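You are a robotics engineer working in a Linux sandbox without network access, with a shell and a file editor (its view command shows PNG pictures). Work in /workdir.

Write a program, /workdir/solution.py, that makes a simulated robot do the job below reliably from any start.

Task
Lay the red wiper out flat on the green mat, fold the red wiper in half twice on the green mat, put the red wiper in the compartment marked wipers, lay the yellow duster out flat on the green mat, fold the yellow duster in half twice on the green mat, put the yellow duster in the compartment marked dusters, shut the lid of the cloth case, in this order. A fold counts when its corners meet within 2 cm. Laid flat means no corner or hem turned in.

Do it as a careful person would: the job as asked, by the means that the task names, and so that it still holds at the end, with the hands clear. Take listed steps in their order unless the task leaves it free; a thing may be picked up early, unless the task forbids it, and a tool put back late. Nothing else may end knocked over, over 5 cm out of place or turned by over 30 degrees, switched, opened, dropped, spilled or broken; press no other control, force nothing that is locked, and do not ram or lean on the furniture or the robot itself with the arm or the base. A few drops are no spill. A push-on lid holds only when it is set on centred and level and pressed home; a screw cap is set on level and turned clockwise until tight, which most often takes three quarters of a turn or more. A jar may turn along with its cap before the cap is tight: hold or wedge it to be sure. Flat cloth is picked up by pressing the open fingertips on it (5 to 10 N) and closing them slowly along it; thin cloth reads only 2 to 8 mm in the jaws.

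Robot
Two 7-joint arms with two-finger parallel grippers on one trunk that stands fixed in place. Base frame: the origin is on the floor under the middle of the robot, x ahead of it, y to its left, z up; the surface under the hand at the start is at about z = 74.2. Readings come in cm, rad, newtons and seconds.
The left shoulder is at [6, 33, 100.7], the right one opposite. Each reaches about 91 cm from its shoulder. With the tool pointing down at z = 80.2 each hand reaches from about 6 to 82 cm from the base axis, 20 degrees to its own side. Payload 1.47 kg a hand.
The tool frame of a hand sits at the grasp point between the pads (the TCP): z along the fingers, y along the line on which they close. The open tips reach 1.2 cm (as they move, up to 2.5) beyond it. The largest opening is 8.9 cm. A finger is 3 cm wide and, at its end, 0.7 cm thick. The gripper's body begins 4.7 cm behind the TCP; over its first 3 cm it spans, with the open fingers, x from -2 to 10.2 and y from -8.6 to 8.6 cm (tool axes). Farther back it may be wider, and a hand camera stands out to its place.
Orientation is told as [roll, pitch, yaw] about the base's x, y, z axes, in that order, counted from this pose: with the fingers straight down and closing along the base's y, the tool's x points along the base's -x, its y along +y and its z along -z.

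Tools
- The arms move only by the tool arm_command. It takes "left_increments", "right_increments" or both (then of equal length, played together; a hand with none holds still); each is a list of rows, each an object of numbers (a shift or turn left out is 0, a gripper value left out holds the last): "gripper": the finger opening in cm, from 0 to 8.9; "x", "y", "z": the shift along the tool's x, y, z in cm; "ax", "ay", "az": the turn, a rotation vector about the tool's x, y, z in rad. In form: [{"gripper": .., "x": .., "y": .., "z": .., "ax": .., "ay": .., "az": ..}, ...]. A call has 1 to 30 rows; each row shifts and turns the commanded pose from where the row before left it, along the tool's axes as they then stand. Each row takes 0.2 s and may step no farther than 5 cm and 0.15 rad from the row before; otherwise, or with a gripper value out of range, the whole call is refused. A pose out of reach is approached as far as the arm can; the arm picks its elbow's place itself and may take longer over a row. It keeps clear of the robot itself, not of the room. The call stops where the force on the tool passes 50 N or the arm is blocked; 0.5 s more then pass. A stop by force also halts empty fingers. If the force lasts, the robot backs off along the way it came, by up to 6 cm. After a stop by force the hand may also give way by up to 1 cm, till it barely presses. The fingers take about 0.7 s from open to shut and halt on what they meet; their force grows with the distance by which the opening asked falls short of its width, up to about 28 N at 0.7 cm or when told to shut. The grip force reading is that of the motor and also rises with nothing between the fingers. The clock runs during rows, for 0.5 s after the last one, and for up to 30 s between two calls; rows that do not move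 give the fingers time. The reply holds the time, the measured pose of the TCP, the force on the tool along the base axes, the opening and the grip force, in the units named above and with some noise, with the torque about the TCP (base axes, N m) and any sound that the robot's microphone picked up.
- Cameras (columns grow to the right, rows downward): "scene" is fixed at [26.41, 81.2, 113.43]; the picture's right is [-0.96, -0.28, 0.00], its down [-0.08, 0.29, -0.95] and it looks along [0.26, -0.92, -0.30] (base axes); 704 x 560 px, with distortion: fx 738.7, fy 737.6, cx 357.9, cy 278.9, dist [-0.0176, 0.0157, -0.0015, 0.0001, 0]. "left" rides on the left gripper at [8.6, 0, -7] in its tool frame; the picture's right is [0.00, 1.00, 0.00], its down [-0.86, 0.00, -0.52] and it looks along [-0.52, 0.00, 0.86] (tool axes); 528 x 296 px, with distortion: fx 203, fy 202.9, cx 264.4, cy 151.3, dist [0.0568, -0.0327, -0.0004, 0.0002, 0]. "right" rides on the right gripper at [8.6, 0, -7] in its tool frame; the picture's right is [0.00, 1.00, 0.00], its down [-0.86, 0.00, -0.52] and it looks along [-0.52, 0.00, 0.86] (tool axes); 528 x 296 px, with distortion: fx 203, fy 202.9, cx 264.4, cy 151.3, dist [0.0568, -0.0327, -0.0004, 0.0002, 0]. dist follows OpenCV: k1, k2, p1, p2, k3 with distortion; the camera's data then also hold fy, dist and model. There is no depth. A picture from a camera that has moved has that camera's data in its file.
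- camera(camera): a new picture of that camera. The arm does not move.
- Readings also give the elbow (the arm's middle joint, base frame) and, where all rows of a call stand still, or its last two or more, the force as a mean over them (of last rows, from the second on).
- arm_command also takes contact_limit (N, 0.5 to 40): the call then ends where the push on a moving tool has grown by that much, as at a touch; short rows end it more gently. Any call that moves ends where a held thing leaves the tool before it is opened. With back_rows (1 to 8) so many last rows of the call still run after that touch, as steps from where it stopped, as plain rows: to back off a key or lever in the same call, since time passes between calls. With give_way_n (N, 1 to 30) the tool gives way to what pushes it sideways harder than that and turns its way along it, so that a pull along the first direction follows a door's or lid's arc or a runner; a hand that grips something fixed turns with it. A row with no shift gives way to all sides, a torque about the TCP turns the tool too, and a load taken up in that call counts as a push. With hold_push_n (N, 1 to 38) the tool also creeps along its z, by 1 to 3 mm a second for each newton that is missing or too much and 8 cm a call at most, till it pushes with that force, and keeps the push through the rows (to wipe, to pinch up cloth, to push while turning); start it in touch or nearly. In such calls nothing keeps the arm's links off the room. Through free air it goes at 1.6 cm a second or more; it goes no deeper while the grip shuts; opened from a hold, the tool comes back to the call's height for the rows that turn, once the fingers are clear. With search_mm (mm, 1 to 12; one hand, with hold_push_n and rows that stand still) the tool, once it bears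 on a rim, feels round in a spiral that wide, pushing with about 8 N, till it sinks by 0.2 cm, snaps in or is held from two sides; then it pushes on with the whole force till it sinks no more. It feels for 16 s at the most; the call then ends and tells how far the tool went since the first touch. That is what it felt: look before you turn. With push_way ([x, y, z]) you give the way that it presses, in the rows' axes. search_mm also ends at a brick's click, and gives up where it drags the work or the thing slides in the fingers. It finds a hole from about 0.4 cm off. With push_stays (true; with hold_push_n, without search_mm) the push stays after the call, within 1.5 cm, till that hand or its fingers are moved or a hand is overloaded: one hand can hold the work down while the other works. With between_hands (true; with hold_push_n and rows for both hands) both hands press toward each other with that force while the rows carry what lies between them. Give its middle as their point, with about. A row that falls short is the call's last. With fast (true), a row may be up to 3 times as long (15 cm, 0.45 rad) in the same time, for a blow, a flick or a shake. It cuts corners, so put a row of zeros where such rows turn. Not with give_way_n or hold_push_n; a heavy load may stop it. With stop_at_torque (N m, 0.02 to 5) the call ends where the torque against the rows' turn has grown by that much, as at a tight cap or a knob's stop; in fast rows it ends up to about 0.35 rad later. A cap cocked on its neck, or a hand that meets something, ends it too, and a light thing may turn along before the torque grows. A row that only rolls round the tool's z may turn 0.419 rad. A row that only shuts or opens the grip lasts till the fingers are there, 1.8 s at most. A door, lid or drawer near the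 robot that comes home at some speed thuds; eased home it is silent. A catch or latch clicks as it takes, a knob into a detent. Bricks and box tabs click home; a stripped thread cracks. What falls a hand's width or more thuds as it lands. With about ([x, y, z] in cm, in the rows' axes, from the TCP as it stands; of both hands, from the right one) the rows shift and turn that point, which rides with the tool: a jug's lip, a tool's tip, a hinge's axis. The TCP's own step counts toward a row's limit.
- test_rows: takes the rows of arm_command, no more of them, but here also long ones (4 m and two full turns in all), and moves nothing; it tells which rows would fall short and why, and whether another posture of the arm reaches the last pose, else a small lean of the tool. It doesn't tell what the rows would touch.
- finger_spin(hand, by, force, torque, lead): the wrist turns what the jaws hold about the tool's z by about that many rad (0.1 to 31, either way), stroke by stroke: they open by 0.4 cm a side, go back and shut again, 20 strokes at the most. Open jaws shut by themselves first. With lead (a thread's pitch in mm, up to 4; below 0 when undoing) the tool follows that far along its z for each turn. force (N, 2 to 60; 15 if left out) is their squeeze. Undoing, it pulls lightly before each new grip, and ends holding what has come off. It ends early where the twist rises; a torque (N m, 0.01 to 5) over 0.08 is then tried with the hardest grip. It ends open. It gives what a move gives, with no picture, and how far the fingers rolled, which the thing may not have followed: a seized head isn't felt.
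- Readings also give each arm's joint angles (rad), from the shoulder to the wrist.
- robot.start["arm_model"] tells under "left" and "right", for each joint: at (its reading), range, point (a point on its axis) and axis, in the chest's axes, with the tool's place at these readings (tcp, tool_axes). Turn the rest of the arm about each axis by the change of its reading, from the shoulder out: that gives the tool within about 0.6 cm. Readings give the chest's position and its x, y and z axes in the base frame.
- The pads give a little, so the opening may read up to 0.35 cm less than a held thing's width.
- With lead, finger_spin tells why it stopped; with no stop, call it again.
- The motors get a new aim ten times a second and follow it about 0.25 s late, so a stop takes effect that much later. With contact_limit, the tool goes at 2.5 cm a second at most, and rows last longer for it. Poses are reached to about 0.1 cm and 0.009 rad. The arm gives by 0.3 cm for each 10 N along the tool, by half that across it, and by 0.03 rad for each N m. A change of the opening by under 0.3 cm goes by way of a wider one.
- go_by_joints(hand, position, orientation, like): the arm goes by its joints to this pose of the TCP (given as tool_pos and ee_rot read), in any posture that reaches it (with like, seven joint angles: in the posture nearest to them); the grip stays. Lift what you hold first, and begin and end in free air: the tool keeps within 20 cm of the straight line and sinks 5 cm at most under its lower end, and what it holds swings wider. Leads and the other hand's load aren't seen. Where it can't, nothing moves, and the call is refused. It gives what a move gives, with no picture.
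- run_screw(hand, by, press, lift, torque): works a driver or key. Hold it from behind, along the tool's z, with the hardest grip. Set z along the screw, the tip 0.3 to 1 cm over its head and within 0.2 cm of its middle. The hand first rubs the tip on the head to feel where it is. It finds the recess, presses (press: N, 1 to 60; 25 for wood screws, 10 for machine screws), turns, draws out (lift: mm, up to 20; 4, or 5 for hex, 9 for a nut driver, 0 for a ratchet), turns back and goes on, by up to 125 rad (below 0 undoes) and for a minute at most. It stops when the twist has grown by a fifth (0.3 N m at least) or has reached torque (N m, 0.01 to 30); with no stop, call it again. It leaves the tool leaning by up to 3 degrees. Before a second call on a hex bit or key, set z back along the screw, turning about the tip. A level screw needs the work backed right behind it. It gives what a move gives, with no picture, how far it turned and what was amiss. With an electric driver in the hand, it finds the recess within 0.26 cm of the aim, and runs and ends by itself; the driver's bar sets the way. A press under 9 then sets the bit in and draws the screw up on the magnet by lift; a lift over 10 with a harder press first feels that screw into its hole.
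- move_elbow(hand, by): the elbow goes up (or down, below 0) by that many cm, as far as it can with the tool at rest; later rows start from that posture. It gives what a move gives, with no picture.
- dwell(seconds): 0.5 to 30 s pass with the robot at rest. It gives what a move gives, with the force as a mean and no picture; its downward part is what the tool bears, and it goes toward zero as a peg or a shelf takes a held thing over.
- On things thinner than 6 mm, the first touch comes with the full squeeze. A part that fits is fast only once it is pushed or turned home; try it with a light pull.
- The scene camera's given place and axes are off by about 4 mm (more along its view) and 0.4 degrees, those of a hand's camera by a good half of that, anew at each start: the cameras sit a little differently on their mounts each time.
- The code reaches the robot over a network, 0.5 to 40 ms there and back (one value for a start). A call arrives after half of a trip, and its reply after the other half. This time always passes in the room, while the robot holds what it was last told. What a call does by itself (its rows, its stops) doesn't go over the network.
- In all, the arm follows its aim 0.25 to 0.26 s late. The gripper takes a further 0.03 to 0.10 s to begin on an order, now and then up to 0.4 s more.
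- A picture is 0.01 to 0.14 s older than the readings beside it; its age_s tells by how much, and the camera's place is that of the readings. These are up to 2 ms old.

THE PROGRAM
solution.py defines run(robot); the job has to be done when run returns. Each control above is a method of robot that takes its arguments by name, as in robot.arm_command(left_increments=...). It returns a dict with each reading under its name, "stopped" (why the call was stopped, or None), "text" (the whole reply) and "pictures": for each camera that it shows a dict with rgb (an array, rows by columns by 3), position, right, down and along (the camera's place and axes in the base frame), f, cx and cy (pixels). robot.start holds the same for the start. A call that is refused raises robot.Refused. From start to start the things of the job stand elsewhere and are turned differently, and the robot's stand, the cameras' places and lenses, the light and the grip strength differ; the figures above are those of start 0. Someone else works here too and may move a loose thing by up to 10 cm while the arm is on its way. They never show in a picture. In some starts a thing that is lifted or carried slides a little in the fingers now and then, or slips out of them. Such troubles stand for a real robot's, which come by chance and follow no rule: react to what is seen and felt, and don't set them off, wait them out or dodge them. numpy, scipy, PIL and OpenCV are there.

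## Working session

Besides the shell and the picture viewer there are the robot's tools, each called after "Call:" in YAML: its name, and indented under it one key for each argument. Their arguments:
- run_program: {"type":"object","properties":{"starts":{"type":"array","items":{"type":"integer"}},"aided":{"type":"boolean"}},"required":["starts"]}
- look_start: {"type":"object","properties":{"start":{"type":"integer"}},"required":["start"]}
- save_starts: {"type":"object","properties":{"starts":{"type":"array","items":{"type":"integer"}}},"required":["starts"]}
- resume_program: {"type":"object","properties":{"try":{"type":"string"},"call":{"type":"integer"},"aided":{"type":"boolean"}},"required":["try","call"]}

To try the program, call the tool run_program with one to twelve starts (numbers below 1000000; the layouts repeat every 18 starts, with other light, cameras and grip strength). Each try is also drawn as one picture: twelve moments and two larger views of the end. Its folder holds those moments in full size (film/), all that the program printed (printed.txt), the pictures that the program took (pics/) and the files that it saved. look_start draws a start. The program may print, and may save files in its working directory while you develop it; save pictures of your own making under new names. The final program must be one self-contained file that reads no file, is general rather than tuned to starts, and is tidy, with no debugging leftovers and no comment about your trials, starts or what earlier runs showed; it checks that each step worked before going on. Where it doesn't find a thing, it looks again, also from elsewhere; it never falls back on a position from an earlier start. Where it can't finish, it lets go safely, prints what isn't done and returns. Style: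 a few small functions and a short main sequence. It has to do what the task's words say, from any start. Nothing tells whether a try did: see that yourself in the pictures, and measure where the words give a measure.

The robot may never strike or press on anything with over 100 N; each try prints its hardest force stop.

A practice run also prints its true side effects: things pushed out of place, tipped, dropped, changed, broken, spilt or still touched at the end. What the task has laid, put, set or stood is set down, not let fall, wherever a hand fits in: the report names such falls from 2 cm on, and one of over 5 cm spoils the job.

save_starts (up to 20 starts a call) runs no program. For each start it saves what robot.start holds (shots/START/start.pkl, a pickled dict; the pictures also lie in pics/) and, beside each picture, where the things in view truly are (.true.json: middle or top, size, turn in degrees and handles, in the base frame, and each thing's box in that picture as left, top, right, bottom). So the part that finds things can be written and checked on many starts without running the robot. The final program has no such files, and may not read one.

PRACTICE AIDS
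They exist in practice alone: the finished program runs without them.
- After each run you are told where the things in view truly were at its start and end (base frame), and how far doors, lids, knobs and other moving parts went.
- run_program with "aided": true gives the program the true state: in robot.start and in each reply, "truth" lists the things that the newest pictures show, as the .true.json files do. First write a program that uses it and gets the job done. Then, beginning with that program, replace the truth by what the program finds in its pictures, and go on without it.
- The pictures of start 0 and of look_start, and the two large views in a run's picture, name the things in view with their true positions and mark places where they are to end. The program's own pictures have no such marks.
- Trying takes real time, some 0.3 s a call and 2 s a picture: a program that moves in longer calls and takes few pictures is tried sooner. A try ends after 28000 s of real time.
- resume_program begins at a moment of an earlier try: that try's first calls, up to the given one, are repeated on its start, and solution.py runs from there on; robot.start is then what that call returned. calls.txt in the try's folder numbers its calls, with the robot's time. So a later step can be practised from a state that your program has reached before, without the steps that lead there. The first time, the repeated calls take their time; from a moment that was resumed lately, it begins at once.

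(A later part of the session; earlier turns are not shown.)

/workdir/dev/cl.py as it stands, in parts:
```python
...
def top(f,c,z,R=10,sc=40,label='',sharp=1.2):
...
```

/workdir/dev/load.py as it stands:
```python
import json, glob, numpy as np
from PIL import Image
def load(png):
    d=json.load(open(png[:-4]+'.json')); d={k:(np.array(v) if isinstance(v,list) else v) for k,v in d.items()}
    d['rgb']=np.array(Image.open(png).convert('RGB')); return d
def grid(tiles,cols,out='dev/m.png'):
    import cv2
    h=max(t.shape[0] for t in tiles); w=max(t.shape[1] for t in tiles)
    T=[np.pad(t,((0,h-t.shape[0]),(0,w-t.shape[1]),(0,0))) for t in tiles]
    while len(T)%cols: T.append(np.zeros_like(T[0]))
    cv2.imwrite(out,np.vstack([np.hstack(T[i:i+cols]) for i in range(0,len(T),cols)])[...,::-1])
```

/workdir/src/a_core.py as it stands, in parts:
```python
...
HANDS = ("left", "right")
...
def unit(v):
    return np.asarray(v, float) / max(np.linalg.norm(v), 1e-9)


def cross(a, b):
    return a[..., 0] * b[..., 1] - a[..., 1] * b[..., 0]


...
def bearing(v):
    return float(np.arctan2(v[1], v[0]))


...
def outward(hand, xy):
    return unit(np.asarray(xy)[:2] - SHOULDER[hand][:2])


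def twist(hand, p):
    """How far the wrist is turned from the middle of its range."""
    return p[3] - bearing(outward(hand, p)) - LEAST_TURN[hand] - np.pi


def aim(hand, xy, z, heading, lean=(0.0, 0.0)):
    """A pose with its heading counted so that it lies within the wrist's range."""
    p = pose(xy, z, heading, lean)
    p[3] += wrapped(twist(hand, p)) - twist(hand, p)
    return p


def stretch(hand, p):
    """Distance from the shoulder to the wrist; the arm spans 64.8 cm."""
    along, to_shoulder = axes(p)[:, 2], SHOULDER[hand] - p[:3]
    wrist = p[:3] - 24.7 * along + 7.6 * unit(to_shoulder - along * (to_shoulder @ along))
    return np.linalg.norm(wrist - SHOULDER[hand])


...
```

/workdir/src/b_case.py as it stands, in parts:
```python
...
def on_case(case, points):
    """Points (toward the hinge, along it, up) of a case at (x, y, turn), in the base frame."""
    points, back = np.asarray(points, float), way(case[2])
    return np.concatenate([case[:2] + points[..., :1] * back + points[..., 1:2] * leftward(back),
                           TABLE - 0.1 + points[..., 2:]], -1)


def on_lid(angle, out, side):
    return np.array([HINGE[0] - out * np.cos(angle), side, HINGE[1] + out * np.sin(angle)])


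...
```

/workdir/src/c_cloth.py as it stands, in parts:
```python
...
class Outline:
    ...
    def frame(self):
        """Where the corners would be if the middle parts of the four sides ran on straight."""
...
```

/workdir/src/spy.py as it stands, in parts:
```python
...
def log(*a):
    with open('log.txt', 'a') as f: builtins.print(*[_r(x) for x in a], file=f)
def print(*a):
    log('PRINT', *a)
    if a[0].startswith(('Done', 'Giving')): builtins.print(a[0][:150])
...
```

View /workdir/dev/m.png

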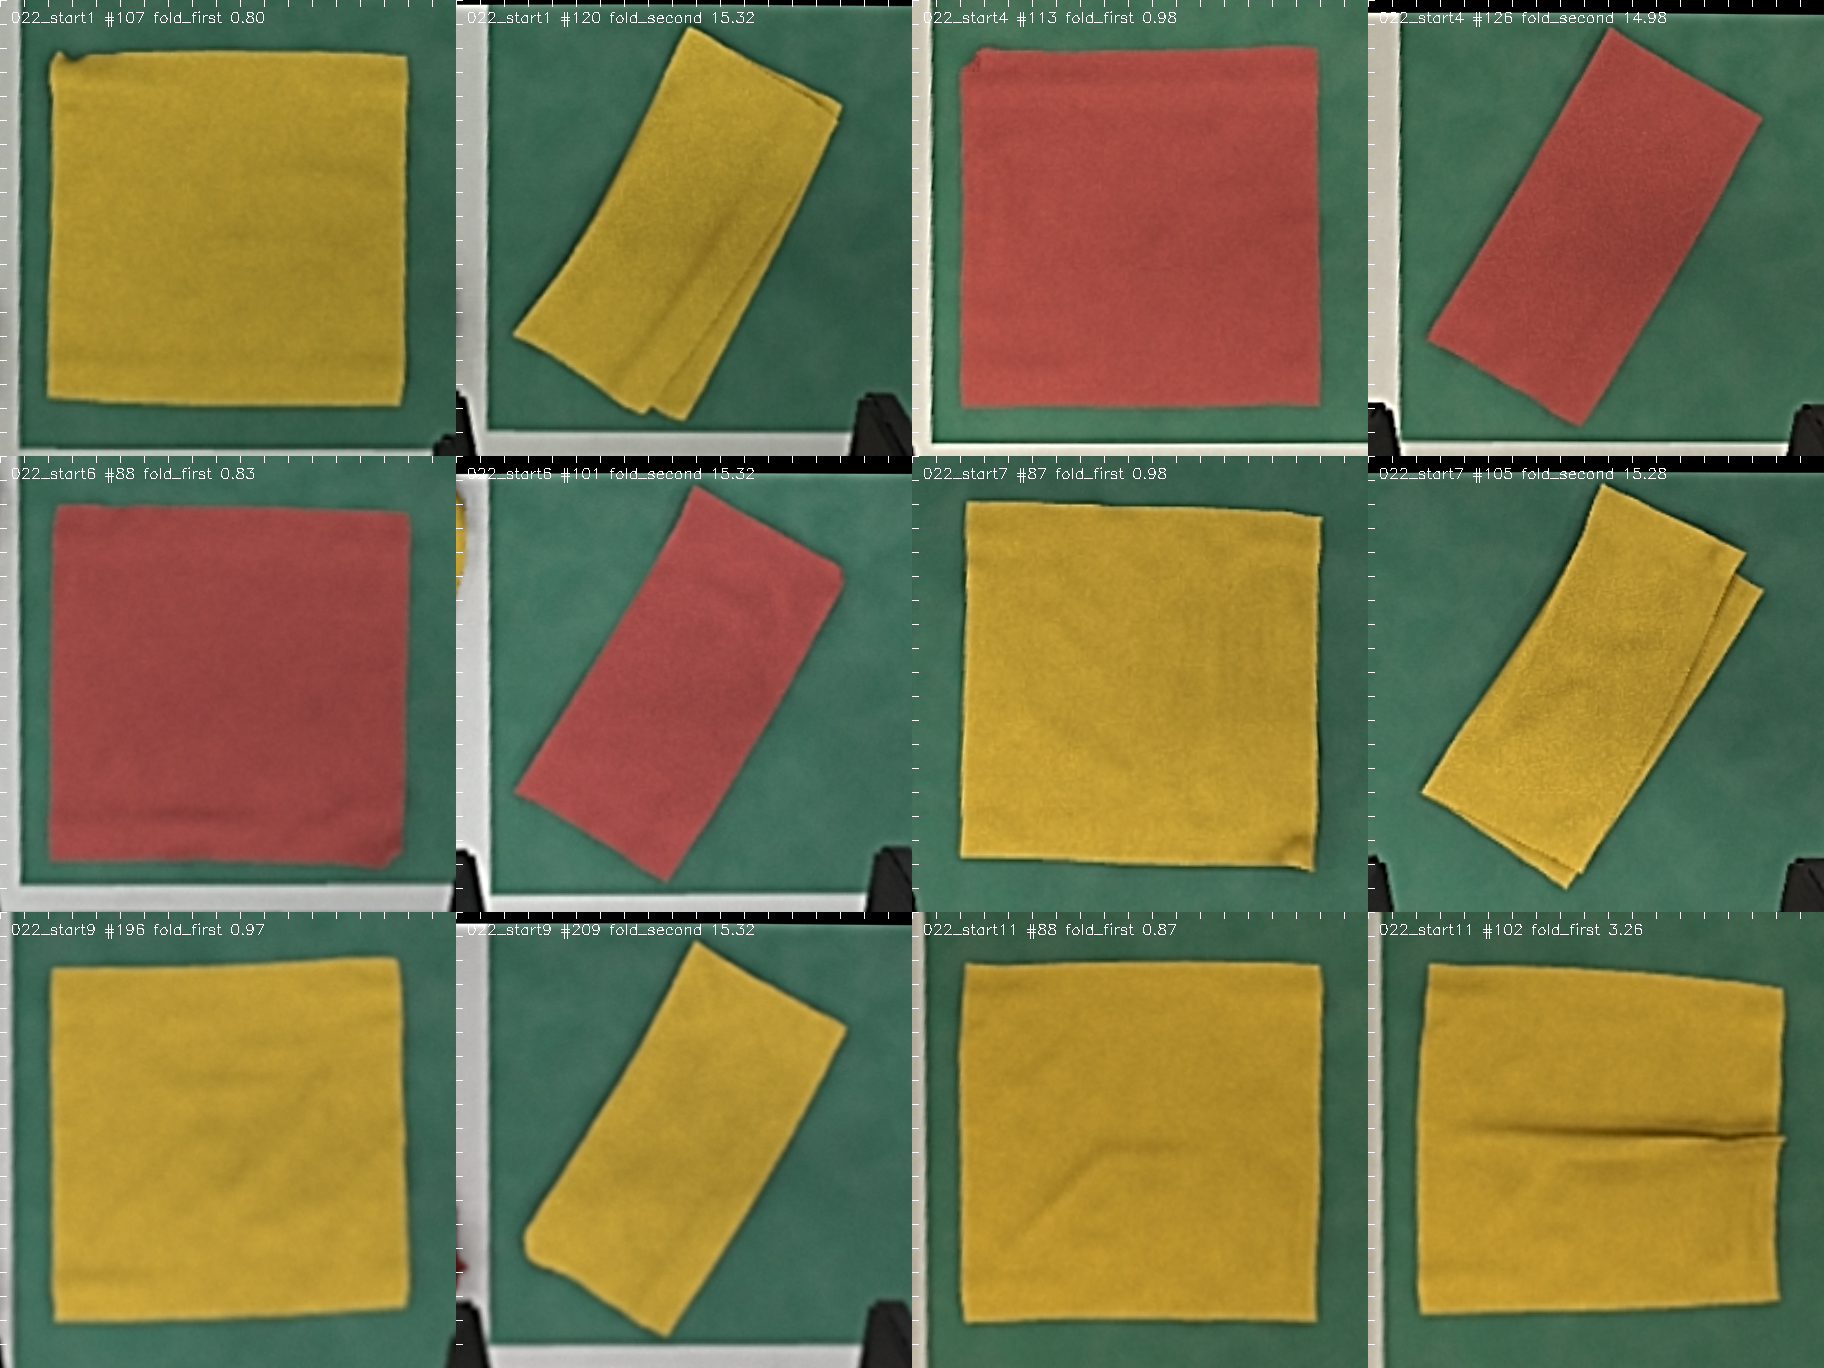

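```bash
cd /workdir; for s in 0 1 2 3 4 6 7 9 10 11; do echo "--- $s"; awk '/>> shut_lid/{c++} c==1' runs/022_start$s/log.txt | cut -c1-230 | grep -v "^  \|Trace" | sed -n 1,40p | grep -v " pic \|fit_case\| l:" | head -8; done
```

```text
--- 0
>> shut_lid
#222 t=497.8 real=1485 r:[55.45, -9.88, 104.19] f=[-0.1, 0.1, 0.9] w=6.01 j7=-0.183 
#223 t=501.0 real=1491 r:[55.61, -10.03, 97.38] f=[-0.7, -0.5, -0.6] w=6.01 j7=-0.216 
#224 t=505.2 real=1506 r:[64.11, -29.9, 90.7] f=[1.0, -5.0, 2.4] w=8.91 j7=-0.77 stopped in row 18 (right hand): the force on the tool passed its limit at 50 N (the readings are from after th
PRINT shut_lid: a move was stopped (stopped in row 18 (right hand): the force on the tool passed its limit at 50 N (the readings are from after the stop); the commanded pose is now the measured one); trying again
<run_path>.Trouble: a move was stopped (stopped in row 18 (right hand): the force on the tool passed its limit at 50 N (the readings are from after the stop); the commanded pose is now the measured one)

During handling of the above exception, another exception occurred:
--- 1
>> shut_lid
#198 t=462.0 real=1866 r:[57.79, -42.01, 104.17] f=[0.2, -0.2, 0.4] w=5.99 j7=-1.119 
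#199 t=465.2 real=1871 r:[58.27, -42.17, 97.47] f=[-0.1, 0.4, 0.9] w=5.99 j7=-1.08 
#200 t=471.3 real=1884 r:[36.17, -39.15, 81.3] f=[-23.3, -0.5, 25.0] w=9.05 j7=-0.74 
#201 t=472.6 real=1888 r:[36.39, -39.24, 83.7] f=[-5.1, 0.4, 0.6] w=8.94 j7=-0.817 stopped in row 4 (right hand): the held thing left the tool; the commanded pose is now the measured one
PRINT shut_lid: a move was stopped (stopped in row 4 (right hand): the held thing left the tool; the commanded pose is now the measured one); trying again
<run_path>.Trouble: a move was stopped (stopped in row 4 (right hand): the held thing left the tool; the commanded pose is now the measured one)

--- 2
>> shut_lid
#212 t=464.2 real=1036 r:[47.15, -47.54, 104.48] f=[-0.5, 0.1, -0.9] w=6.0 j7=-0.045 
#213 t=467.6 real=1041 r:[47.03, -47.38, 97.64] f=[0.5, 0.1, 0.4] w=6.0 j7=-0.037 
#214 t=473.7 real=1053 r:[53.24, -25.52, 81.03] f=[-1.5, 7.5, 15.6] w=8.97 j7=0.712 
#215 t=475.2 real=1056 r:[52.95, -26.38, 87.91] f=[0.9, 1.8, -0.1] w=8.9 j7=0.583 
== is_shut True
#221 t=485.4 real=1072 r:[40.29, -48.26, 110.27] f=[0.0, -0.2, 0.0] w=8.9 j7=-0.318 
--- 3
>> shut_lid
#212 t=423.4 real=1061 r:[58.44, -30.23, 104.34] f=[0.0, 0.5, 0.3] w=5.97 j7=-1.189 
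#213 t=426.6 real=1065 r:[58.39, -30.14, 97.39] f=[0.0, -1.0, -0.8] w=5.97 j7=-1.213 
#214 t=430.6 real=1081 r:[42.03, -20.68, 91.2] f=[-1.1, -0.1, -0.9] w=8.89 j7=-0.185 stopped in row 17 (right hand): the force on the tool passed its limit at 51 N (the readings are from after th
PRINT shut_lid: a move was stopped (stopped in row 17 (right hand): the force on the tool passed its limit at 51 N (the readings are from after the stop); the commanded pose is now the measured one); trying again
#216 t=432.2 real=1087 r:[42.08, -20.57, 97.37] f=[0.7, 0.2, -0.2] w=8.89 j7=-0.265  heard: thud
#217 t=435.6 real=1092 r:[39.96, -48.11, 110.13] f=[0.1, 1.1, 0.4] w=8.89 j7=-0.042 
--- 4
>> shut_lid
#201 t=457.8 real=2014 r:[50.49, -42.94, 104.36] f=[0.4, 0.4, 0.2] w=5.98 j7=0.824 
#202 t=461.1 real=2019 r:[50.6, -42.97, 97.38] f=[0.0, 1.0, 0.1] w=5.98 j7=0.846 
#203 t=467.2 real=2033 r:[70.69, -32.97, 81.64] f=[17.4, 2.6, 19.8] w=8.96 j7=1.398 
#204 t=468.8 real=2036 r:[70.18, -33.28, 88.16] f=[2.7, 0.8, 0.3] w=8.89 j7=1.428 
PRINT shut_lid: the right arm fell short; trying again
#206 t=470.6 real=2040 r:[70.05, -33.37, 94.09] f=[0.4, 0.1, -0.5] w=8.89 j7=1.379  heard: thud
#207 t=474.0 real=2046 r:[40.11, -48.04, 110.12] f=[0.4, 0.6, 0.2] w=8.89 j7=-0.648 
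--- 6
>> shut_lid
#176 t=398.0 real=1640 r:[53.4, -10.05, 104.32] f=[-0.2, -0.2, -0.3] w=5.97 j7=-0.606 
#177 t=402.0 real=1645 r:[54.06, -10.08, 97.33] f=[0.2, -0.2, -0.5] w=5.97 j7=-0.637 
#178 t=408.2 real=1656 r:[72.36, -22.98, 81.66] f=[16.3, -0.7, 15.3] w=8.96 j7=-1.037 
#179 t=409.8 real=1663 r:[72.02, -22.69, 88.04] f=[0.3, 0.3, 0.5] w=8.88 j7=-1.079  heard: thud
PRINT shut_lid: the right arm fell short; trying again
#181 t=411.6 real=1666 r:[71.88, -22.73, 94.0] f=[-0.2, -0.8, -0.7] w=8.88 j7=-1.035 
#182 t=415.1 real=1671 r:[40.14, -48.23, 110.53] f=[-0.7, -0.9, -0.1] w=8.88 j7=-0.106 
--- 7
>> shut_lid
#218 t=477.5 real=1952 r:[42.23, -32.98, 104.39] f=[-0.1, 0.2, -0.4] w=5.99 j7=-0.14 
#219 t=480.9 real=1956 r:[42.12, -33.22, 97.39] f=[-0.3, 0.0, -0.3] w=5.99 j7=-0.134 
#220 t=487.0 real=1969 r:[62.16, -43.17, 81.47] f=[8.1, -4.9, 18.6] w=8.95 j7=-0.672 
#221 t=488.6 real=1971 r:[61.62, -42.9, 88.1] f=[0.9, -1.2, -0.7] w=8.91 j7=-0.625 
== is_shut True
Refused: 8.91 is not a number from 0 to 8.9

--- 9
>> shut_lid
#309 t=743.4 real=2521 r:[56.26, -26.78, 104.43] f=[-0.4, 0.8, 0.3] w=6.03 j7=-1.806 
#310 t=746.8 real=2524 r:[56.52, -26.65, 97.39] f=[-0.3, -0.3, 0.5] w=6.03 j7=-1.84 
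#311 t=752.1 real=2530 r:[76.09, -21.44, 84.78] f=[4.4, 3.1, 0.4] w=8.87 j7=-1.773 stopped in row 25 (right hand): the force on the tool passed its limit at 111 N (the readings are from after t
PRINT shut_lid: a move was stopped (stopped in row 25 (right hand): the force on the tool passed its limit at 111 N (the readings are from after the stop); the commanded pose is now the measured one); trying again
#313 t=754.2 real=2532 r:[77.3, -21.89, 90.9] f=[0.6, 0.3, 0.6] w=8.87 j7=-1.869 
#314 t=759.1 real=2536 r:[40.01, -47.97, 110.3] f=[0.6, -0.5, -0.3] w=8.87 j7=-0.028 
--- 10
>> shut_lid
#219 t=439.6 real=905 r:[64.21, -1.69, 104.32] f=[0.2, -0.2, -0.3] w=5.99 j7=-1.293 
#220 t=442.9 real=910 r:[64.1, -1.7, 97.44] f=[-0.3, 0.4, -0.6] w=5.99 j7=-1.251 
#221 t=446.4 real=923 r:[48.77, -9.9, 92.96] f=[-1.9, -0.1, -0.8] w=8.88 j7=-1.108 stopped in row 16 (right hand): the force on the tool passed its limit at 54 N (the readings are from after th
PRINT shut_lid: a move was stopped (stopped in row 16 (right hand): the force on the tool passed its limit at 54 N (the readings are from after the stop); the commanded pose is now the measured one); trying again
#223 t=448.2 real=930 r:[48.97, -9.93, 99.07] f=[-0.3, -0.4, -1.0] w=8.88 j7=-1.143  heard: thud
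#224 t=452.7 real=937 r:[39.96, -47.99, 110.32] f=[-0.2, 0.1, 0.6] w=8.88 j7=0.094 
--- 11
>> shut_lid
#126 t=286.0 real=1067 r:[57.53, -28.1, 104.36] f=[0.8, 0.2, -0.4] w=5.96 j7=0.606 
#127 t=289.3 real=1072 r:[57.74, -27.97, 97.36] f=[0.0, -0.7, 0.4] w=5.96 j7=0.641 
#128 t=295.5 real=1081 r:[56.62, -50.71, 81.13] f=[-8.4, -10.3, 19.2] w=8.98 j7=0.211 
#129 t=297.0 real=1083 r:[56.65, -49.51, 87.96] f=[0.0, -0.5, -1.3] w=8.85 j7=0.253 
PRINT shut_lid: the right arm fell short; trying again
#131 t=298.7 real=1086 r:[56.57, -49.55, 94.01] f=[-0.9, -0.4, -0.2] w=8.85 j7=0.225  heard: thud
#132 t=301.1 real=1090 r:[40.16, -47.94, 110.26] f=[-0.3, 0.2, -0.4] w=8.85 j7=0.225 
```

```bash
cd /workdir; cat runs/022_start9/calls.txt | sed -n 305,314p | cut -c1-300; ls runs/022_start9 runs/022_start9/film; sed -n '/^#18 /,/^#38 /p' runs/022_start2/log.txt | cut -c1-250
```

```text
305 736.5 s arm_command
306 736.5 s camera
307 738.0 s arm_command
308 738.0 s camera
309 743.4 s arm_command
310 746.8 s arm_command
311 752.1 s arm_command
312 753.1 s arm_command
313 754.2 s arm_command
314 759.1 s arm_command
runs/022_start9:
calls.txt
film
film.png
log.txt
pics
printed.txt
solution.py

runs/022_start9/film:
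00_0s.png
01_27s.png
02_69s.png
03_93s.png
04_130s.png
05_167s.png
06_244s.png
07_312s.png
08_434s.png
09_545s.png
10_717s.png
11_770s.png
#18 pic pics/023_right.png [40.74, -36.35, 115.08, 3.14, 0.35, -0.0] 8.9
== fit_case [42.83, -36.29, -1.56]
>> lay_flat
#19 t=36.1 real=72 l:[38.99, 48.9, 116.71] f=[0.3, 1.2, 0.1] w=8.89 j7=-0.654 r:[40.32, -47.87, 109.98] f=[1.1, -0.1, 0.1] w=8.9 j7=-0.265 
#20 pic pics/025_left.png [38.99, 48.9, 116.71, 3.14, 0.35, -0.0] 8.89
== find_cloth area=227 whole=True mid=[30.49, 45.37] size=[14.1, 17.1] flaw=20.97
>> open_up
#21 t=40.2 real=79 l:[33.9, 54.07, 82.59] f=[0.3, 0.5, -1.0] w=4.76 j7=-1.038 
#22 t=41.5 real=86 l:[34.25, 54.25, 77.46] f=[-0.7, -0.4, -0.3] w=4.76 j7=-1.033 
#23 t=44.7 real=112 l:[33.53, 52.22, 76.7] f=[0.5, 1.6, 9.1] w=0.41 j7=-0.995 
#24 t=45.8 real=121 l:[33.21, 51.89, 78.89] f=[-0.5, -0.5, -0.8] w=0.41 j7=-0.998 
#25 t=52.4 real=178 l:[45.42, 0.53, 99.68] f=[0.4, -0.2, -0.6] w=0.41 j7=-0.461 
#26 t=54.7 real=199 l:[61.81, 14.25, 78.26] f=[-0.8, -0.2, 0.1] w=0.41 j7=-1.011 
#27 t=57.9 real=227 r:[44.4, -2.53, 110.59] f=[-0.2, 1.3, 0.5] w=8.9 j7=0.787 
#28 pic pics/037_right.png [44.4, -2.53, 110.59, 3.14, 0.35, -0.0] 8.9
#29 t=60.4 real=252 r:[44.14, -1.81, 110.66] f=[-0.9, -0.3, -0.9] w=4.07 j7=0.433  right hand out of reach, approached as far as the arm can: row 5 (row 5: the arm would meet the other arm; short by 0.3 cm and 0.122 rad)
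PRINT laying out the red cloth: the right arm fell short; going on
#30 t=61.1 real=256 l:[61.8, 14.33, 78.25] f=[0.2, -1.1, -0.2] w=0.41 j7=-1.016 
#31 t=62.0 real=262 l:[61.81, 14.34, 78.25] f=[-1.3, -0.6, -0.2] w=2.51 j7=-1.016 r:[44.14, -1.82, 110.67] f=[0.2, 0.6, -0.7] w=4.07 j7=0.435 
#32 t=63.0 real=268 l:[61.78, 14.23, 84.28] f=[0.1, -0.4, -0.3] w=2.51 j7=-0.979 
#33 t=66.7 real=276 l:[38.1, 41.79, 110.1] f=[0.5, -0.2, 0.5] w=2.51 j7=-0.651 
#34 t=69.8 real=281 r:[39.96, -48.3, 110.37] f=[-0.5, 0.5, 0.3] w=4.07 j7=-0.298 
#35 t=73.6 real=288 l:[37.76, 42.18, 110.11] f=[0.5, -0.6, 0.3] w=2.51 j7=-0.66 r:[42.47, 7.82, 116.71] f=[0.3, 0.0, -0.5] w=4.07 j7=1.025 
#36 t=74.7 real=290 r:[42.46, 7.8, 116.71] f=[-0.6, -1.1, 0.4] w=8.88 j7=1.025 
#37 pic pics/048_right.png [42.46, 7.8, 116.71, 3.14, 0.34, -0.0] 8.88
== find_cloth area=327 whole=True mid=[52.28, 6.0] size=[23.19, 14.34] flaw=17.64
>> open_up
#38 t=79.1 real=300 l:[41.04, 18.28, 110.42] f=[15.1, 25.7, 2.6] w=4.85 j7=-0.946  left hand out of reach, approached as far as the arm can: row 11 (row 11: the arm would meet the other arm; short by 2.8 cm and 0.14 rad)
```

```bash
cd /workdir; grep -h " pic " runs/022_start2/log.txt | tail -3; python3 - <<'EOF'
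import sys; sys.argv=['x']
exec(open('dev/cl.py').read().split("if __name__")[0])
import glob,re
def lastpics(s): return ['runs/022_start%d/'%s+l.split()[2] for l in open('runs/022_start%d/log.txt'%s) if ' pic ' in l]
t=[top(lastpics(2)[-1],(51.5,-31.1),78.9,24,12), top(lastpics(11)[-1],(56.8,-45.2),78.9,24,12)]
t+=[np.array(Image.open('runs/022_start%d/film/'%s+sorted(__import__('os').listdir('runs/022_start%d/film'%s))[-1]).convert('RGB')) for s in (0,1)]
print([x.shape for x in t])
grid(t,2)
EOF
python3 -c "
import json,glob
for f in glob.glob('/workdir/shots/0/*scene*.true.json')+glob.glob('/workdir/shots/0/pics/*scene*.true.json'):
    for t in json.load(open(f)) if isinstance(json.load(open(f)),list) else json.load(open(f)).get('things',[]):
        if 'case' in t['name']: print(t)"
```

```text
#209 pic pics/250_right.png [49.94, -31.23, 114.66, 3.14, 0.35, -0.0] 8.85
#211 pic pics/252_right.png [50.06, -31.11, 114.68, 3.14, 0.35, -0.0] 8.85
#217 pic pics/258_right.png [50.15, -31.35, 114.72, 3.14, 0.35, -0.0] 8.9
[(576, 576, 3), (576, 576, 3), (400, 640, 3), (400, 640, 3)]
{'name': 'cloth case lid', 'centre': [57.8, -13.5, 88.9], 'handles': [[56.5, -10.4, 98.1]], 'moves': 'turns', 'axis': [-0.92, -0.4, 0.0], 'pivot': [59.3, -16.8, 78.9], 'now': 110.0, 'shut_open': [0.0, 110.0], 'box': [175, 167, 470, 302]}
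{'name': 'cloth case', 'centre': [63.2, -25.9, 76.4], 'size': [19.4, 38.4, 4.5], 'yaw': 113.0, 'tilt': 0, 'foot_top_z': [74.2, 78.7], 'box': [190, 290, 449, 331]}
```

View /workdir/dev/m.png

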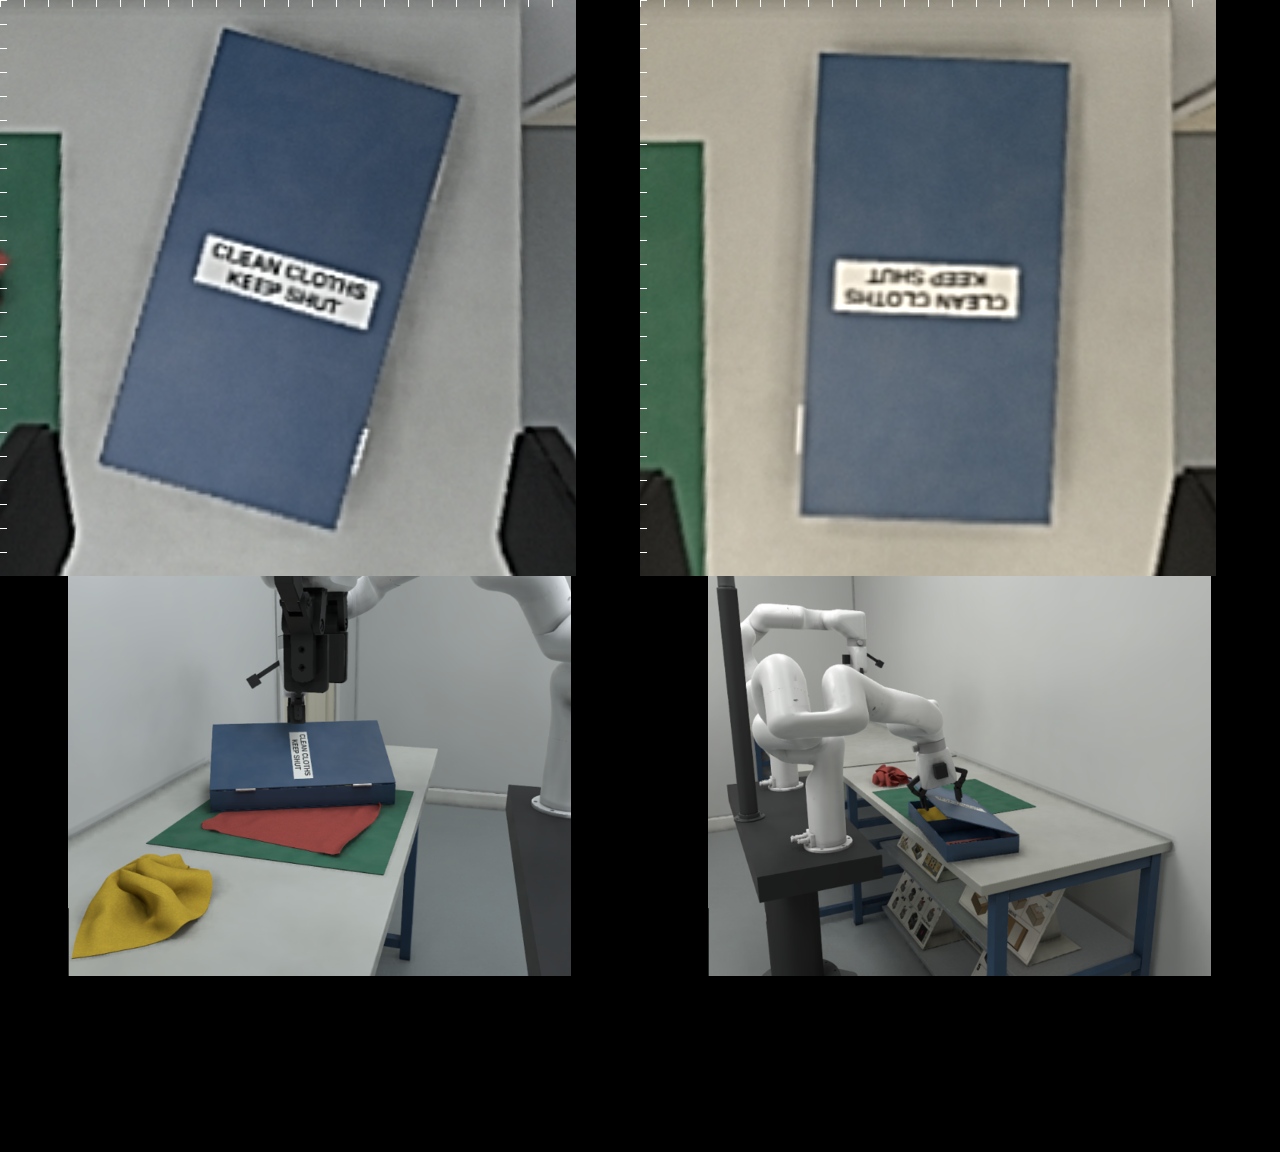

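```bash
cd /workdir; cat > dev/t7.py <<'EOF'
import json,glob,sys
exec(open('src/a_core.py').read()); exec(open('src/b_case.py').read())
LID=20.9
def cases():
    for s in range(18):
        c=None
        for f in glob.glob(f'shots/{s}/**/*.true.json',recursive=True):
            d=json.load(open(f)); d=d if isinstance(d,list) else d['things']
            for t in d:
                if t['name']=='cloth case': c=np.array([*t['centre'][:2],np.radians(t['yaw'])])
                if t['name']=='cloth case lid' and c is None:
                    back=np.array(t['handles'][0][:2])-t['pivot'][:2]; c=np.array([*(t['pivot'][:2]-9.9*unit(back)),bearing(back)])
        yield s,c
def frame_pose(hand,place,frame,near=None):
    lean = unit(frame[:2, 2]) * np.arccos(np.clip(-frame[2, 2], -1, 1))
    upright = Rotation.from_rotvec([-lean[1], lean[0], 0]).as_matrix() @ frame
    return aim(hand,place,place[2],bearing(-upright[:2,0]),lean)
def path(hand,case,side,slant,flip):
    out=[]
    for a in np.radians(np.r_[110:-1:-10]):
        if side==0:
            c=on_lid(a,LID,0); e=np.array([0,1.,0]); z=np.array([np.interp(a,[0.3,1.57],[0.9,0]),slant,-1])
        else:
            c=on_lid(a,LID-3,side*19.2); e=on_lid(a,1,0)-on_lid(a,0,0); z=np.array([slant,-side*1.0,-1])
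        P=on_case(case,[c,c+e,c+z]); c=P[0]; e=P[1]-c; z=unit(P[2]-c)
        y=flip*unit(np.cross(e,z)); F=np.column_stack([np.cross(y,z),y,z])
        out.append(frame_pose(hand,c,F))
    out=np.array(out); out[:,3]=np.unwrap(out[:,3]); return out
if __name__=='__main__':
  for s,c in cases():
    c[:2]-=1.5*outward('right',c)
    line=f'{s} {np.round(c[:2])} {np.degrees(c[2]):.0f}: '
    for hand in HANDS[::-1]:
      for side in (0,1,-1):
        ok=[]
        for slant in (0,.5,-.5,1,-1,1.5,-1.5):
            for flip in (1,-1):
                P=path(hand,c,side,slant,flip); st=[stretch(hand,p) for p in P]; tw=[abs(twist(hand,p)) for p in P]
                if max(st)<63 and min(st)>27 and max(tw)<2.7: ok.append((slant,round(max(tw),1)))
        line+=f'{hand[0]}{side}:{ok[0] if ok else "-"} '
    print(line)
EOF
python3 dev/t7.py
```

```text
0 [ 62. -26.] 113: r0:(0, np.float64(0.3)) r1:- r-1:- l0:- l1:(-1.5, np.float64(0.9)) l-1:- 
1 [ 41. -40.] -8: r0:- r1:(0, np.float64(1.4)) r-1:(0, np.float64(2.0)) l0:- l1:(0, np.float64(2.0)) l-1:- 
2 [ 51. -31.] -106: r0:(0, np.float64(0.8)) r1:- r-1:- l0:- l1:- l-1:(0.5, np.float64(2.4)) 
3 [ 43. -22.] -28: r0:(-0.5, np.float64(0.7)) r1:(1, np.float64(1.5)) r-1:(-1, np.float64(1.6)) l0:- l1:(0.5, np.float64(2.6)) l-1:- 
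4 [ 66. -35.] -155: r0:- r1:- r-1:(0, np.float64(2.1)) l0:- l1:- l-1:(0, np.float64(1.3)) 
5 [ 65. -20.] 20: r0:- r1:(1, np.float64(2.2)) r-1:(1.5, np.float64(2.7)) l0:- l1:(0, np.float64(1.9)) l-1:- 
6 [ 67. -21.] 144: r0:(-1.5, np.float64(0.3)) r1:(0.5, np.float64(1.3)) r-1:- l0:- l1:- l-1:- 
7 [ 57. -40.] 154: r0:- r1:(0, np.float64(1.9)) r-1:(-1, np.float64(2.6)) l0:- l1:- l-1:- 
8 [ 44. -27.] 5: r0:- r1:(0, np.float64(1.4)) r-1:(0, np.float64(2.1)) l0:(-1, np.float64(0.5)) l1:(0, np.float64(1.9)) l-1:- 
9 [ 73. -23.] -167: r0:- r1:(-1.5, np.float64(1.0)) r-1:(-1, np.float64(1.7)) l0:- l1:- l-1:(0, np.float64(0.9)) 
10 [ 49. -11.] 29: r0:- r1:(0.5, np.float64(1.8)) r-1:(0.5, np.float64(2.4)) l0:(-0.5, np.float64(0.3)) l1:(-1, np.float64(2.2)) l-1:- 
11 [ 56. -45.] 86: r0:(0, np.float64(0.5)) r1:- r-1:- l0:- l1:- l-1:- 
12 [ 61. -31.] 172: r0:- r1:(0, np.float64(2.0)) r-1:(-1, np.float64(2.7)) l0:- l1:- l-1:(-0.5, np.float64(0.8)) 
13 [ 60. -39.] 7: r0:- r1:(0.5, np.float64(2.0)) r-1:(1.5, np.float64(2.6)) l0:- l1:(0.5, np.float64(1.8)) l-1:- 
14 [ 63. -42.] 72: r0:(0, np.float64(0.7)) r1:- r-1:- l0:- l1:(-1, np.float64(0.8)) l-1:- 
15 [ 54. -24.] 174: r0:- r1:(0, np.float64(1.9)) r-1:(-0.5, np.float64(2.4)) l0:- l1:- l-1:(0, np.float64(1.1)) 
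16 [ 58. -21.] -70: r0:(0, np.float64(0.4)) r1:- r-1:- l0:- l1:- l-1:(1.5, np.float64(2.7)) 
17 [ 62. -31.] -133: r0:(1, np.float64(2.3)) r1:- r-1:(1, np.float64(2.2)) l0:- l1:- l-1:(0, np.float64(1.8)) 
```

```bash
cd /workdir; sed -n '/^#121 /,/^#127 /p' runs/022_start3/log.txt | cut -c1-260; echo; sed -n '/^#268 /,/^#293 /p' runs/022_start9/log.txt | cut -c1-200 | head -24; echo; sed -n '/^#6 /,/^#18 /p' runs/022_start5/log.txt | cut -c1-200; echo;  sed -n '/^#97 /,/^#100 /p' runs/022_start7/log.txt | cut -c1-300; sed -n '/^#148 /,/^#160 /p' runs/022_start7/log.txt | cut -c1-330
```

```text
#121 pic pics/150_right.png [41.73, -10.27, 116.75, 3.14, 0.35, -0.0] 8.53
== find_cloth area=400 whole=True mid=[52.13, -5.67] size=[27.94, 18.42] flaw=14.81
>> open_up
#122 t=246.8 real=688 l:[42.12, -0.79, 110.41] f=[0.6, 31.3, -1.2] w=4.81 j7=-0.337  left hand out of reach, approached as far as the arm can: row 11 (row 11: the arm would meet the other arm; short by 1.4 cm and 0.035 rad)
PRINT laying out the yellow cloth: the left arm fell short; going on
#123 t=247.5 real=690 l:[42.07, -0.96, 110.48] f=[0.2, 30.4, -1.1] w=4.81 j7=-0.34 r:[42.3, -11.79, 116.97] f=[-0.9, -30.2, 1.1] w=8.37 j7=0.656 
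#124 t=248.7 real=693 l:[41.97, -1.11, 112.45] f=[2.6, 31.7, -15.9] w=4.81 j7=-0.34 r:[42.31, -11.82, 118.55] f=[-2.5, -31.9, 16.3] w=8.25 j7=0.634  right hand out of reach, approached as far as the arm can: row 1 (row 1: the arm would meet the other arm; shor
#125 t=249.8 real=695 l:[40.86, 0.58, 112.99] f=[-17.7, 22.3, -7.1] w=4.81 j7=-0.251 stopped in row 4 (right hand): the force on the tool passed its limit at 50 N (the readings are from after the
#126 t=253.5 real=700 r:[39.89, -47.91, 110.25] f=[0.4, 0.2, -1.0] w=8.21 j7=-0.129 
#127 t=256.3 real=707 l:[38.09, 42.21, 110.21] f=[-0.6, 0.4, 0.5] w=4.81 j7=0.276 

#268 pic pics/315_right.png [43.58, -31.98, 114.72, 3.14, 0.35, -0.0] 8.9
== fit_case [45.09, -32.05, 0.01]
>> carry_case
#269 t=666.9 real=2439 r:[47.16, -31.75, 97.49] f=[-0.3, 0.4, -0.8] w=2.75 j7=-2.407 
#270 t=668.2 real=2440 r:[47.31, -31.86, 84.56] f=[0.2, -0.4, 0.2] w=2.75 j7=-2.332 
#271 pic pics/318_right.png [47.31, -31.86, 84.56, 6.29, 0.0, 0.0] 2.75
#272 t=671.1 real=2442 r:[46.99, -32.04, 78.64] f=[0.0, -0.5, -0.1] w=2.75 j7=-2.29 
#273 t=672.2 real=2444 r:[47.0, -32.17, 78.65] f=[-1.0, -3.3, -0.7] w=0.31 j7=-2.286 
#274 t=673.2 real=2445 r:[46.97, -31.94, 80.01] f=[0.3, -0.2, -9.6] w=0.28 j7=-2.3 
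#275 t=679.4 real=2461 r:[57.81, -50.42, 79.97] f=[-1.9, -2.9, 2.9] w=4.31 j7=-0.206 stopped in row 29 (right hand): the force on the tool passed its limit at 50 N (the readings are from after th
PRINT move_case: a move was stopped (stopped in row 29 (right hand): the force on the tool passed its limit at 50 N (the readings are from after the stop); the commanded pose is now the measured one);
#276 t=681.3 real=2463 l:[37.99, 42.0, 110.25] f=[0.3, -0.3, 0.4] w=2.45 j7=-0.035 r:[57.83, -50.25, 79.9] f=[-1.5, 0.0, 2.9] w=4.88 j7=-0.15 
#277 t=682.4 real=2467 r:[57.99, -50.25, 85.23] f=[-0.3, -0.1, -0.6] w=4.24 j7=-0.175 stopped in row 2 (right hand): the held thing left the tool; the commanded pose is now the measured one
#278 t=685.1 real=2468 r:[39.98, -47.89, 110.16] f=[-0.9, -0.5, -1.0] w=4.24 j7=0.086 
#279 t=687.6 real=2470 l:[38.0, 42.0, 110.25] f=[0.4, 1.6, -0.7] w=2.45 j7=-0.035 r:[43.38, -32.24, 114.74] f=[-0.7, -0.6, 0.6] w=4.24 j7=0.452 
#280 t=688.7 real=2470 r:[43.37, -32.24, 114.73] f=[0.0, -0.9, -0.8] w=8.91 j7=0.452 
#281 pic pics/329_right.png [43.37, -32.24, 114.73, 3.14, 0.34, -0.0] 8.91
== fit_case None
#282 t=691.5 real=2473 l:[37.98, 42.03, 110.08] f=[0.9, -0.1, -0.5] w=2.45 j7=-0.03 r:[58.27, -4.91, 114.82] f=[-0.1, -0.3, 0.1] w=8.91 j7=0.525 
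#283 pic pics/331_right.png [58.27, -4.91, 114.82, 3.14, 0.35, 0.0] 8.91
== fit_case [45.79, -56.63, 5.94]
>> carry_case
#284 t=699.0 real=2480 r:[48.02, -57.0, 84.85] f=[-0.4, 2.7, 4.7] w=2.86 j7=-2.69 
#285 pic pics/333_right.png [48.02, -57.0, 84.85, 5.93, -0.0, -0.01] 2.86

#6 pic pics/008_right.png [64.71, -19.88, 114.68, 3.14, 0.35, -0.0] 8.87
== fit_case [66.41, -19.84, 0.35]
>> carry_case
#7 t=18.9 real=34 r:[68.4, -19.12, 97.57] f=[0.6, 0.7, 0.2] w=2.77 j7=-2.775 
#8 t=20.2 real=37 r:[68.38, -19.11, 84.73] f=[0.0, -0.5, 0.2] w=2.77 j7=-2.756 
#9 pic pics/012_right.png [68.38, -19.11, 84.73, 6.63, -0.0, 0.0] 2.77
#10 t=23.2 real=44 r:[68.29, -19.18, 78.62] f=[-0.1, -0.1, -0.3] w=2.77 j7=-2.731 
#11 t=24.3 real=46 r:[68.3, -19.21, 78.61] f=[0.1, -0.4, -0.9] w=0.34 j7=-2.737 
#12 t=25.4 real=49 r:[68.22, -19.2, 79.87] f=[0.7, 0.2, -10.7] w=0.31 j7=-2.735 
#13 t=29.1 real=59 r:[58.75, -48.88, 80.06] f=[-0.7, 0.1, -0.3] w=0.02 j7=-2.138 stopped in row 16 (right hand): the held thing left the tool; the commanded pose is now the measured one
PRINT move_case: a move was stopped (stopped in row 16 (right hand): the held thing left the tool; the commanded pose is now the measured one); trying again
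#14 t=30.2 real=60 l:[38.01, 42.04, 110.15] f=[-0.2, 0.9, 0.0] w=8.89 j7=-0.204 r:[58.74, -48.89, 80.06] f=[0.2, -0.7, 0.0] w=2.45 j7=-2.138 
#15 t=31.1 real=63 r:[58.68, -48.87, 86.07] f=[-0.9, 0.1, -0.3] w=2.45 j7=-2.173 
#16 t=36.7 real=72 r:[40.04, -48.01, 110.2] f=[-0.3, 0.0, -0.3] w=2.45 j7=-0.031 
#17 t=39.4 real=77 l:[38.01, 42.05, 110.14] f=[0.0, -0.2, -0.3] w=8.89 j7=-0.213 r:[64.61, -19.68, 114.55] f=[-0.4, 0.0, -0.4] w=2.45 j7=0.175 
#18 t=40.7 real=79 r:[64.61, -19.68, 114.58] f=[0.2, -0.6, 0.3] w=8.89 j7=0.175 

#97 t=233.8 real=1100 l:[43.02, 11.89, 87.84] f=[0.1, 0.6, -0.1] w=2.0 j7=0.175 r:[65.37, -1.05, 87.8] f=[0.0, -0.4, 0.3] w=1.96 j7=1.429 
>> fold_second
#98 t=235.3 real=1103 l:[42.82, 11.8, 109.98] f=[0.3, -1.2, 0.4] w=2.0 j7=0.286 r:[65.44, -1.19, 101.21] f=[0.9, -0.7, -0.7] w=1.96 j7=1.414  right hand out of reach, approached as far as the arm can: row 5 (row 5: joint 1 at its end (1 is at the shoulder); short by 1.8 cm and 0.017 rad)
PRINT fold_second: the right arm fell short; trying again
#99 t=236.3 real=1105 l:[42.83, 11.8, 110.0] f=[1.2, -0.4, -0.1] w=2.46 j7=0.286 r:[65.44, -1.2, 101.21] f=[-0.4, 0.3, 0.3] w=2.47 j7=1.414 
#100 t=237.2 real=1106 r:[65.34, -1.22, 107.21] f=[-0.4, 0.0, 0.4] w=2.47 j7=1.414 
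#148 pic pics/182_right.png [41.82, 7.79, 98.8, 3.14, 0.35, -0.0] 8.86
== find_cloth area=236 whole=True mid=[47.69, 7.85] size=[15.69, 14.97] flaw=15.72
#149 t=344.0 real=1501 l:[41.21, 14.62, 81.18] f=[0.7, 0.0, 0.3] w=3.79 j7=2.391 r:[40.91, 1.59, 81.35] f=[0.5, 0.5, -0.3] w=3.84 j7=2.112 
#150 pic pics/185_left.png [41.21, 14.62, 81.18, 4.68, 0.1, -0.07] 3.79
== true_up [0.16, -0.3, 0.1]
== find_edge [[47.95, 15.06], [-1.0, -0.05], 15.1]
#151 pic pics/186_right.png [40.91, 1.59, 81.35, 1.54, 0.1, 0.07] 3.84
== true_up [0.0, 0.0, 0.0]
== find_edge [[47.12, -0.34], [1.0, -0.03], 16.5]
#152 t=345.3 real=1509 l:[41.1, 13.47, 77.7] f=[0.3, -0.5, 0.3] w=3.79 j7=2.435 r:[39.86, 1.09, 77.43] f=[0.0, -1.0, -0.8] w=3.84 j7=2.089 
#153 t=348.1 real=1533 l:[43.07, 13.27, 76.99] f=[-2.5, 1.2, 6.5] w=0.62 j7=2.47 r:[41.73, 1.03, 76.9] f=[-4.4, 0.3, 6.5] w=0.29 j7=2.035 
#154 t=349.2 real=1544 l:[43.14, 13.32, 79.32] f=[-0.7, 0.1, 0.3] w=0.32 j7=2.374 r:[41.79, 0.96, 79.08] f=[0.2, 0.1, 0.8] w=0.29 j7=2.089 
#155 t=352.0 real=1569 l:[51.0, 12.99, 96.83] f=[-0.5, 0.3, -0.6] w=0.32 j7=2.126 r:[49.66, 0.72, 96.76] f=[-0.2, -0.2, 0.0] w=0.29 j7=2.159 
#156 t=354.7 real=1590 l:[49.47, -7.0, 96.55] f=[0.2, 0.2, -0.4] w=0.32 j7=2.676 r:[49.59, -19.33, 96.54] f=[-0.2, 0.7, 0.8] w=0.29 j7=2.032 
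#157 t=359.3 real=1624 l:[39.82, -6.82, 78.71] f=[-0.5, -0.9, -0.7] w=0.32 j7=3.068 r:[39.32, -19.49, 78.44] f=[0.2, 1.5, 0.1] w=0.29 j7=1.988  left hand out of reach, approached as far as the arm can: row 20 (row 20: joint 1, 7 at its end (1 is at the shoulder); short by 0.8 cm and 0.0 rad)
#158 t=360.2 real=1630 l:[39.88, -6.79, 78.69] f=[-0.1, -0.2, -0.7] w=1.99 j7=3.061 r:[39.31, -19.49, 78.43] f=[0.6, 0.9, -0.2] w=1.96 j7=1.988 
#159 t=361.2 real=1635 l:[38.71, -6.75, 78.92] f=[-0.4, 1.2, -0.7] w=1.99 j7=3.068 r:[37.41, -19.3, 78.93] f=[-1.2, 0.5, -0.4] w=1.96 j7=2.197  left hand out of reach, approached as far as the arm can: row 2 (row 2: joint 1, 7 at its end (1 is at the shoulder); short by 1.3 cm and 0.017 rad)
PRINT stow: the left arm fell short; trying again
#160 t=362.2 real=1640 l:[38.72, -6.75, 78.94] f=[-0.6, -0.8, 0.2] w=2.52 j7=3.061 r:[37.38, -19.33, 78.93] f=[-0.8, 0.2, 0.2] w=2.47 j7=2.197 
```

```bash
cd /workdir; python3 dev/cl.py 7 20 6.6 022_0:3~10 022_1:2~9 022_4:2~9 022_9:3~17 022_8:5~12
```

```text
(no output)
```

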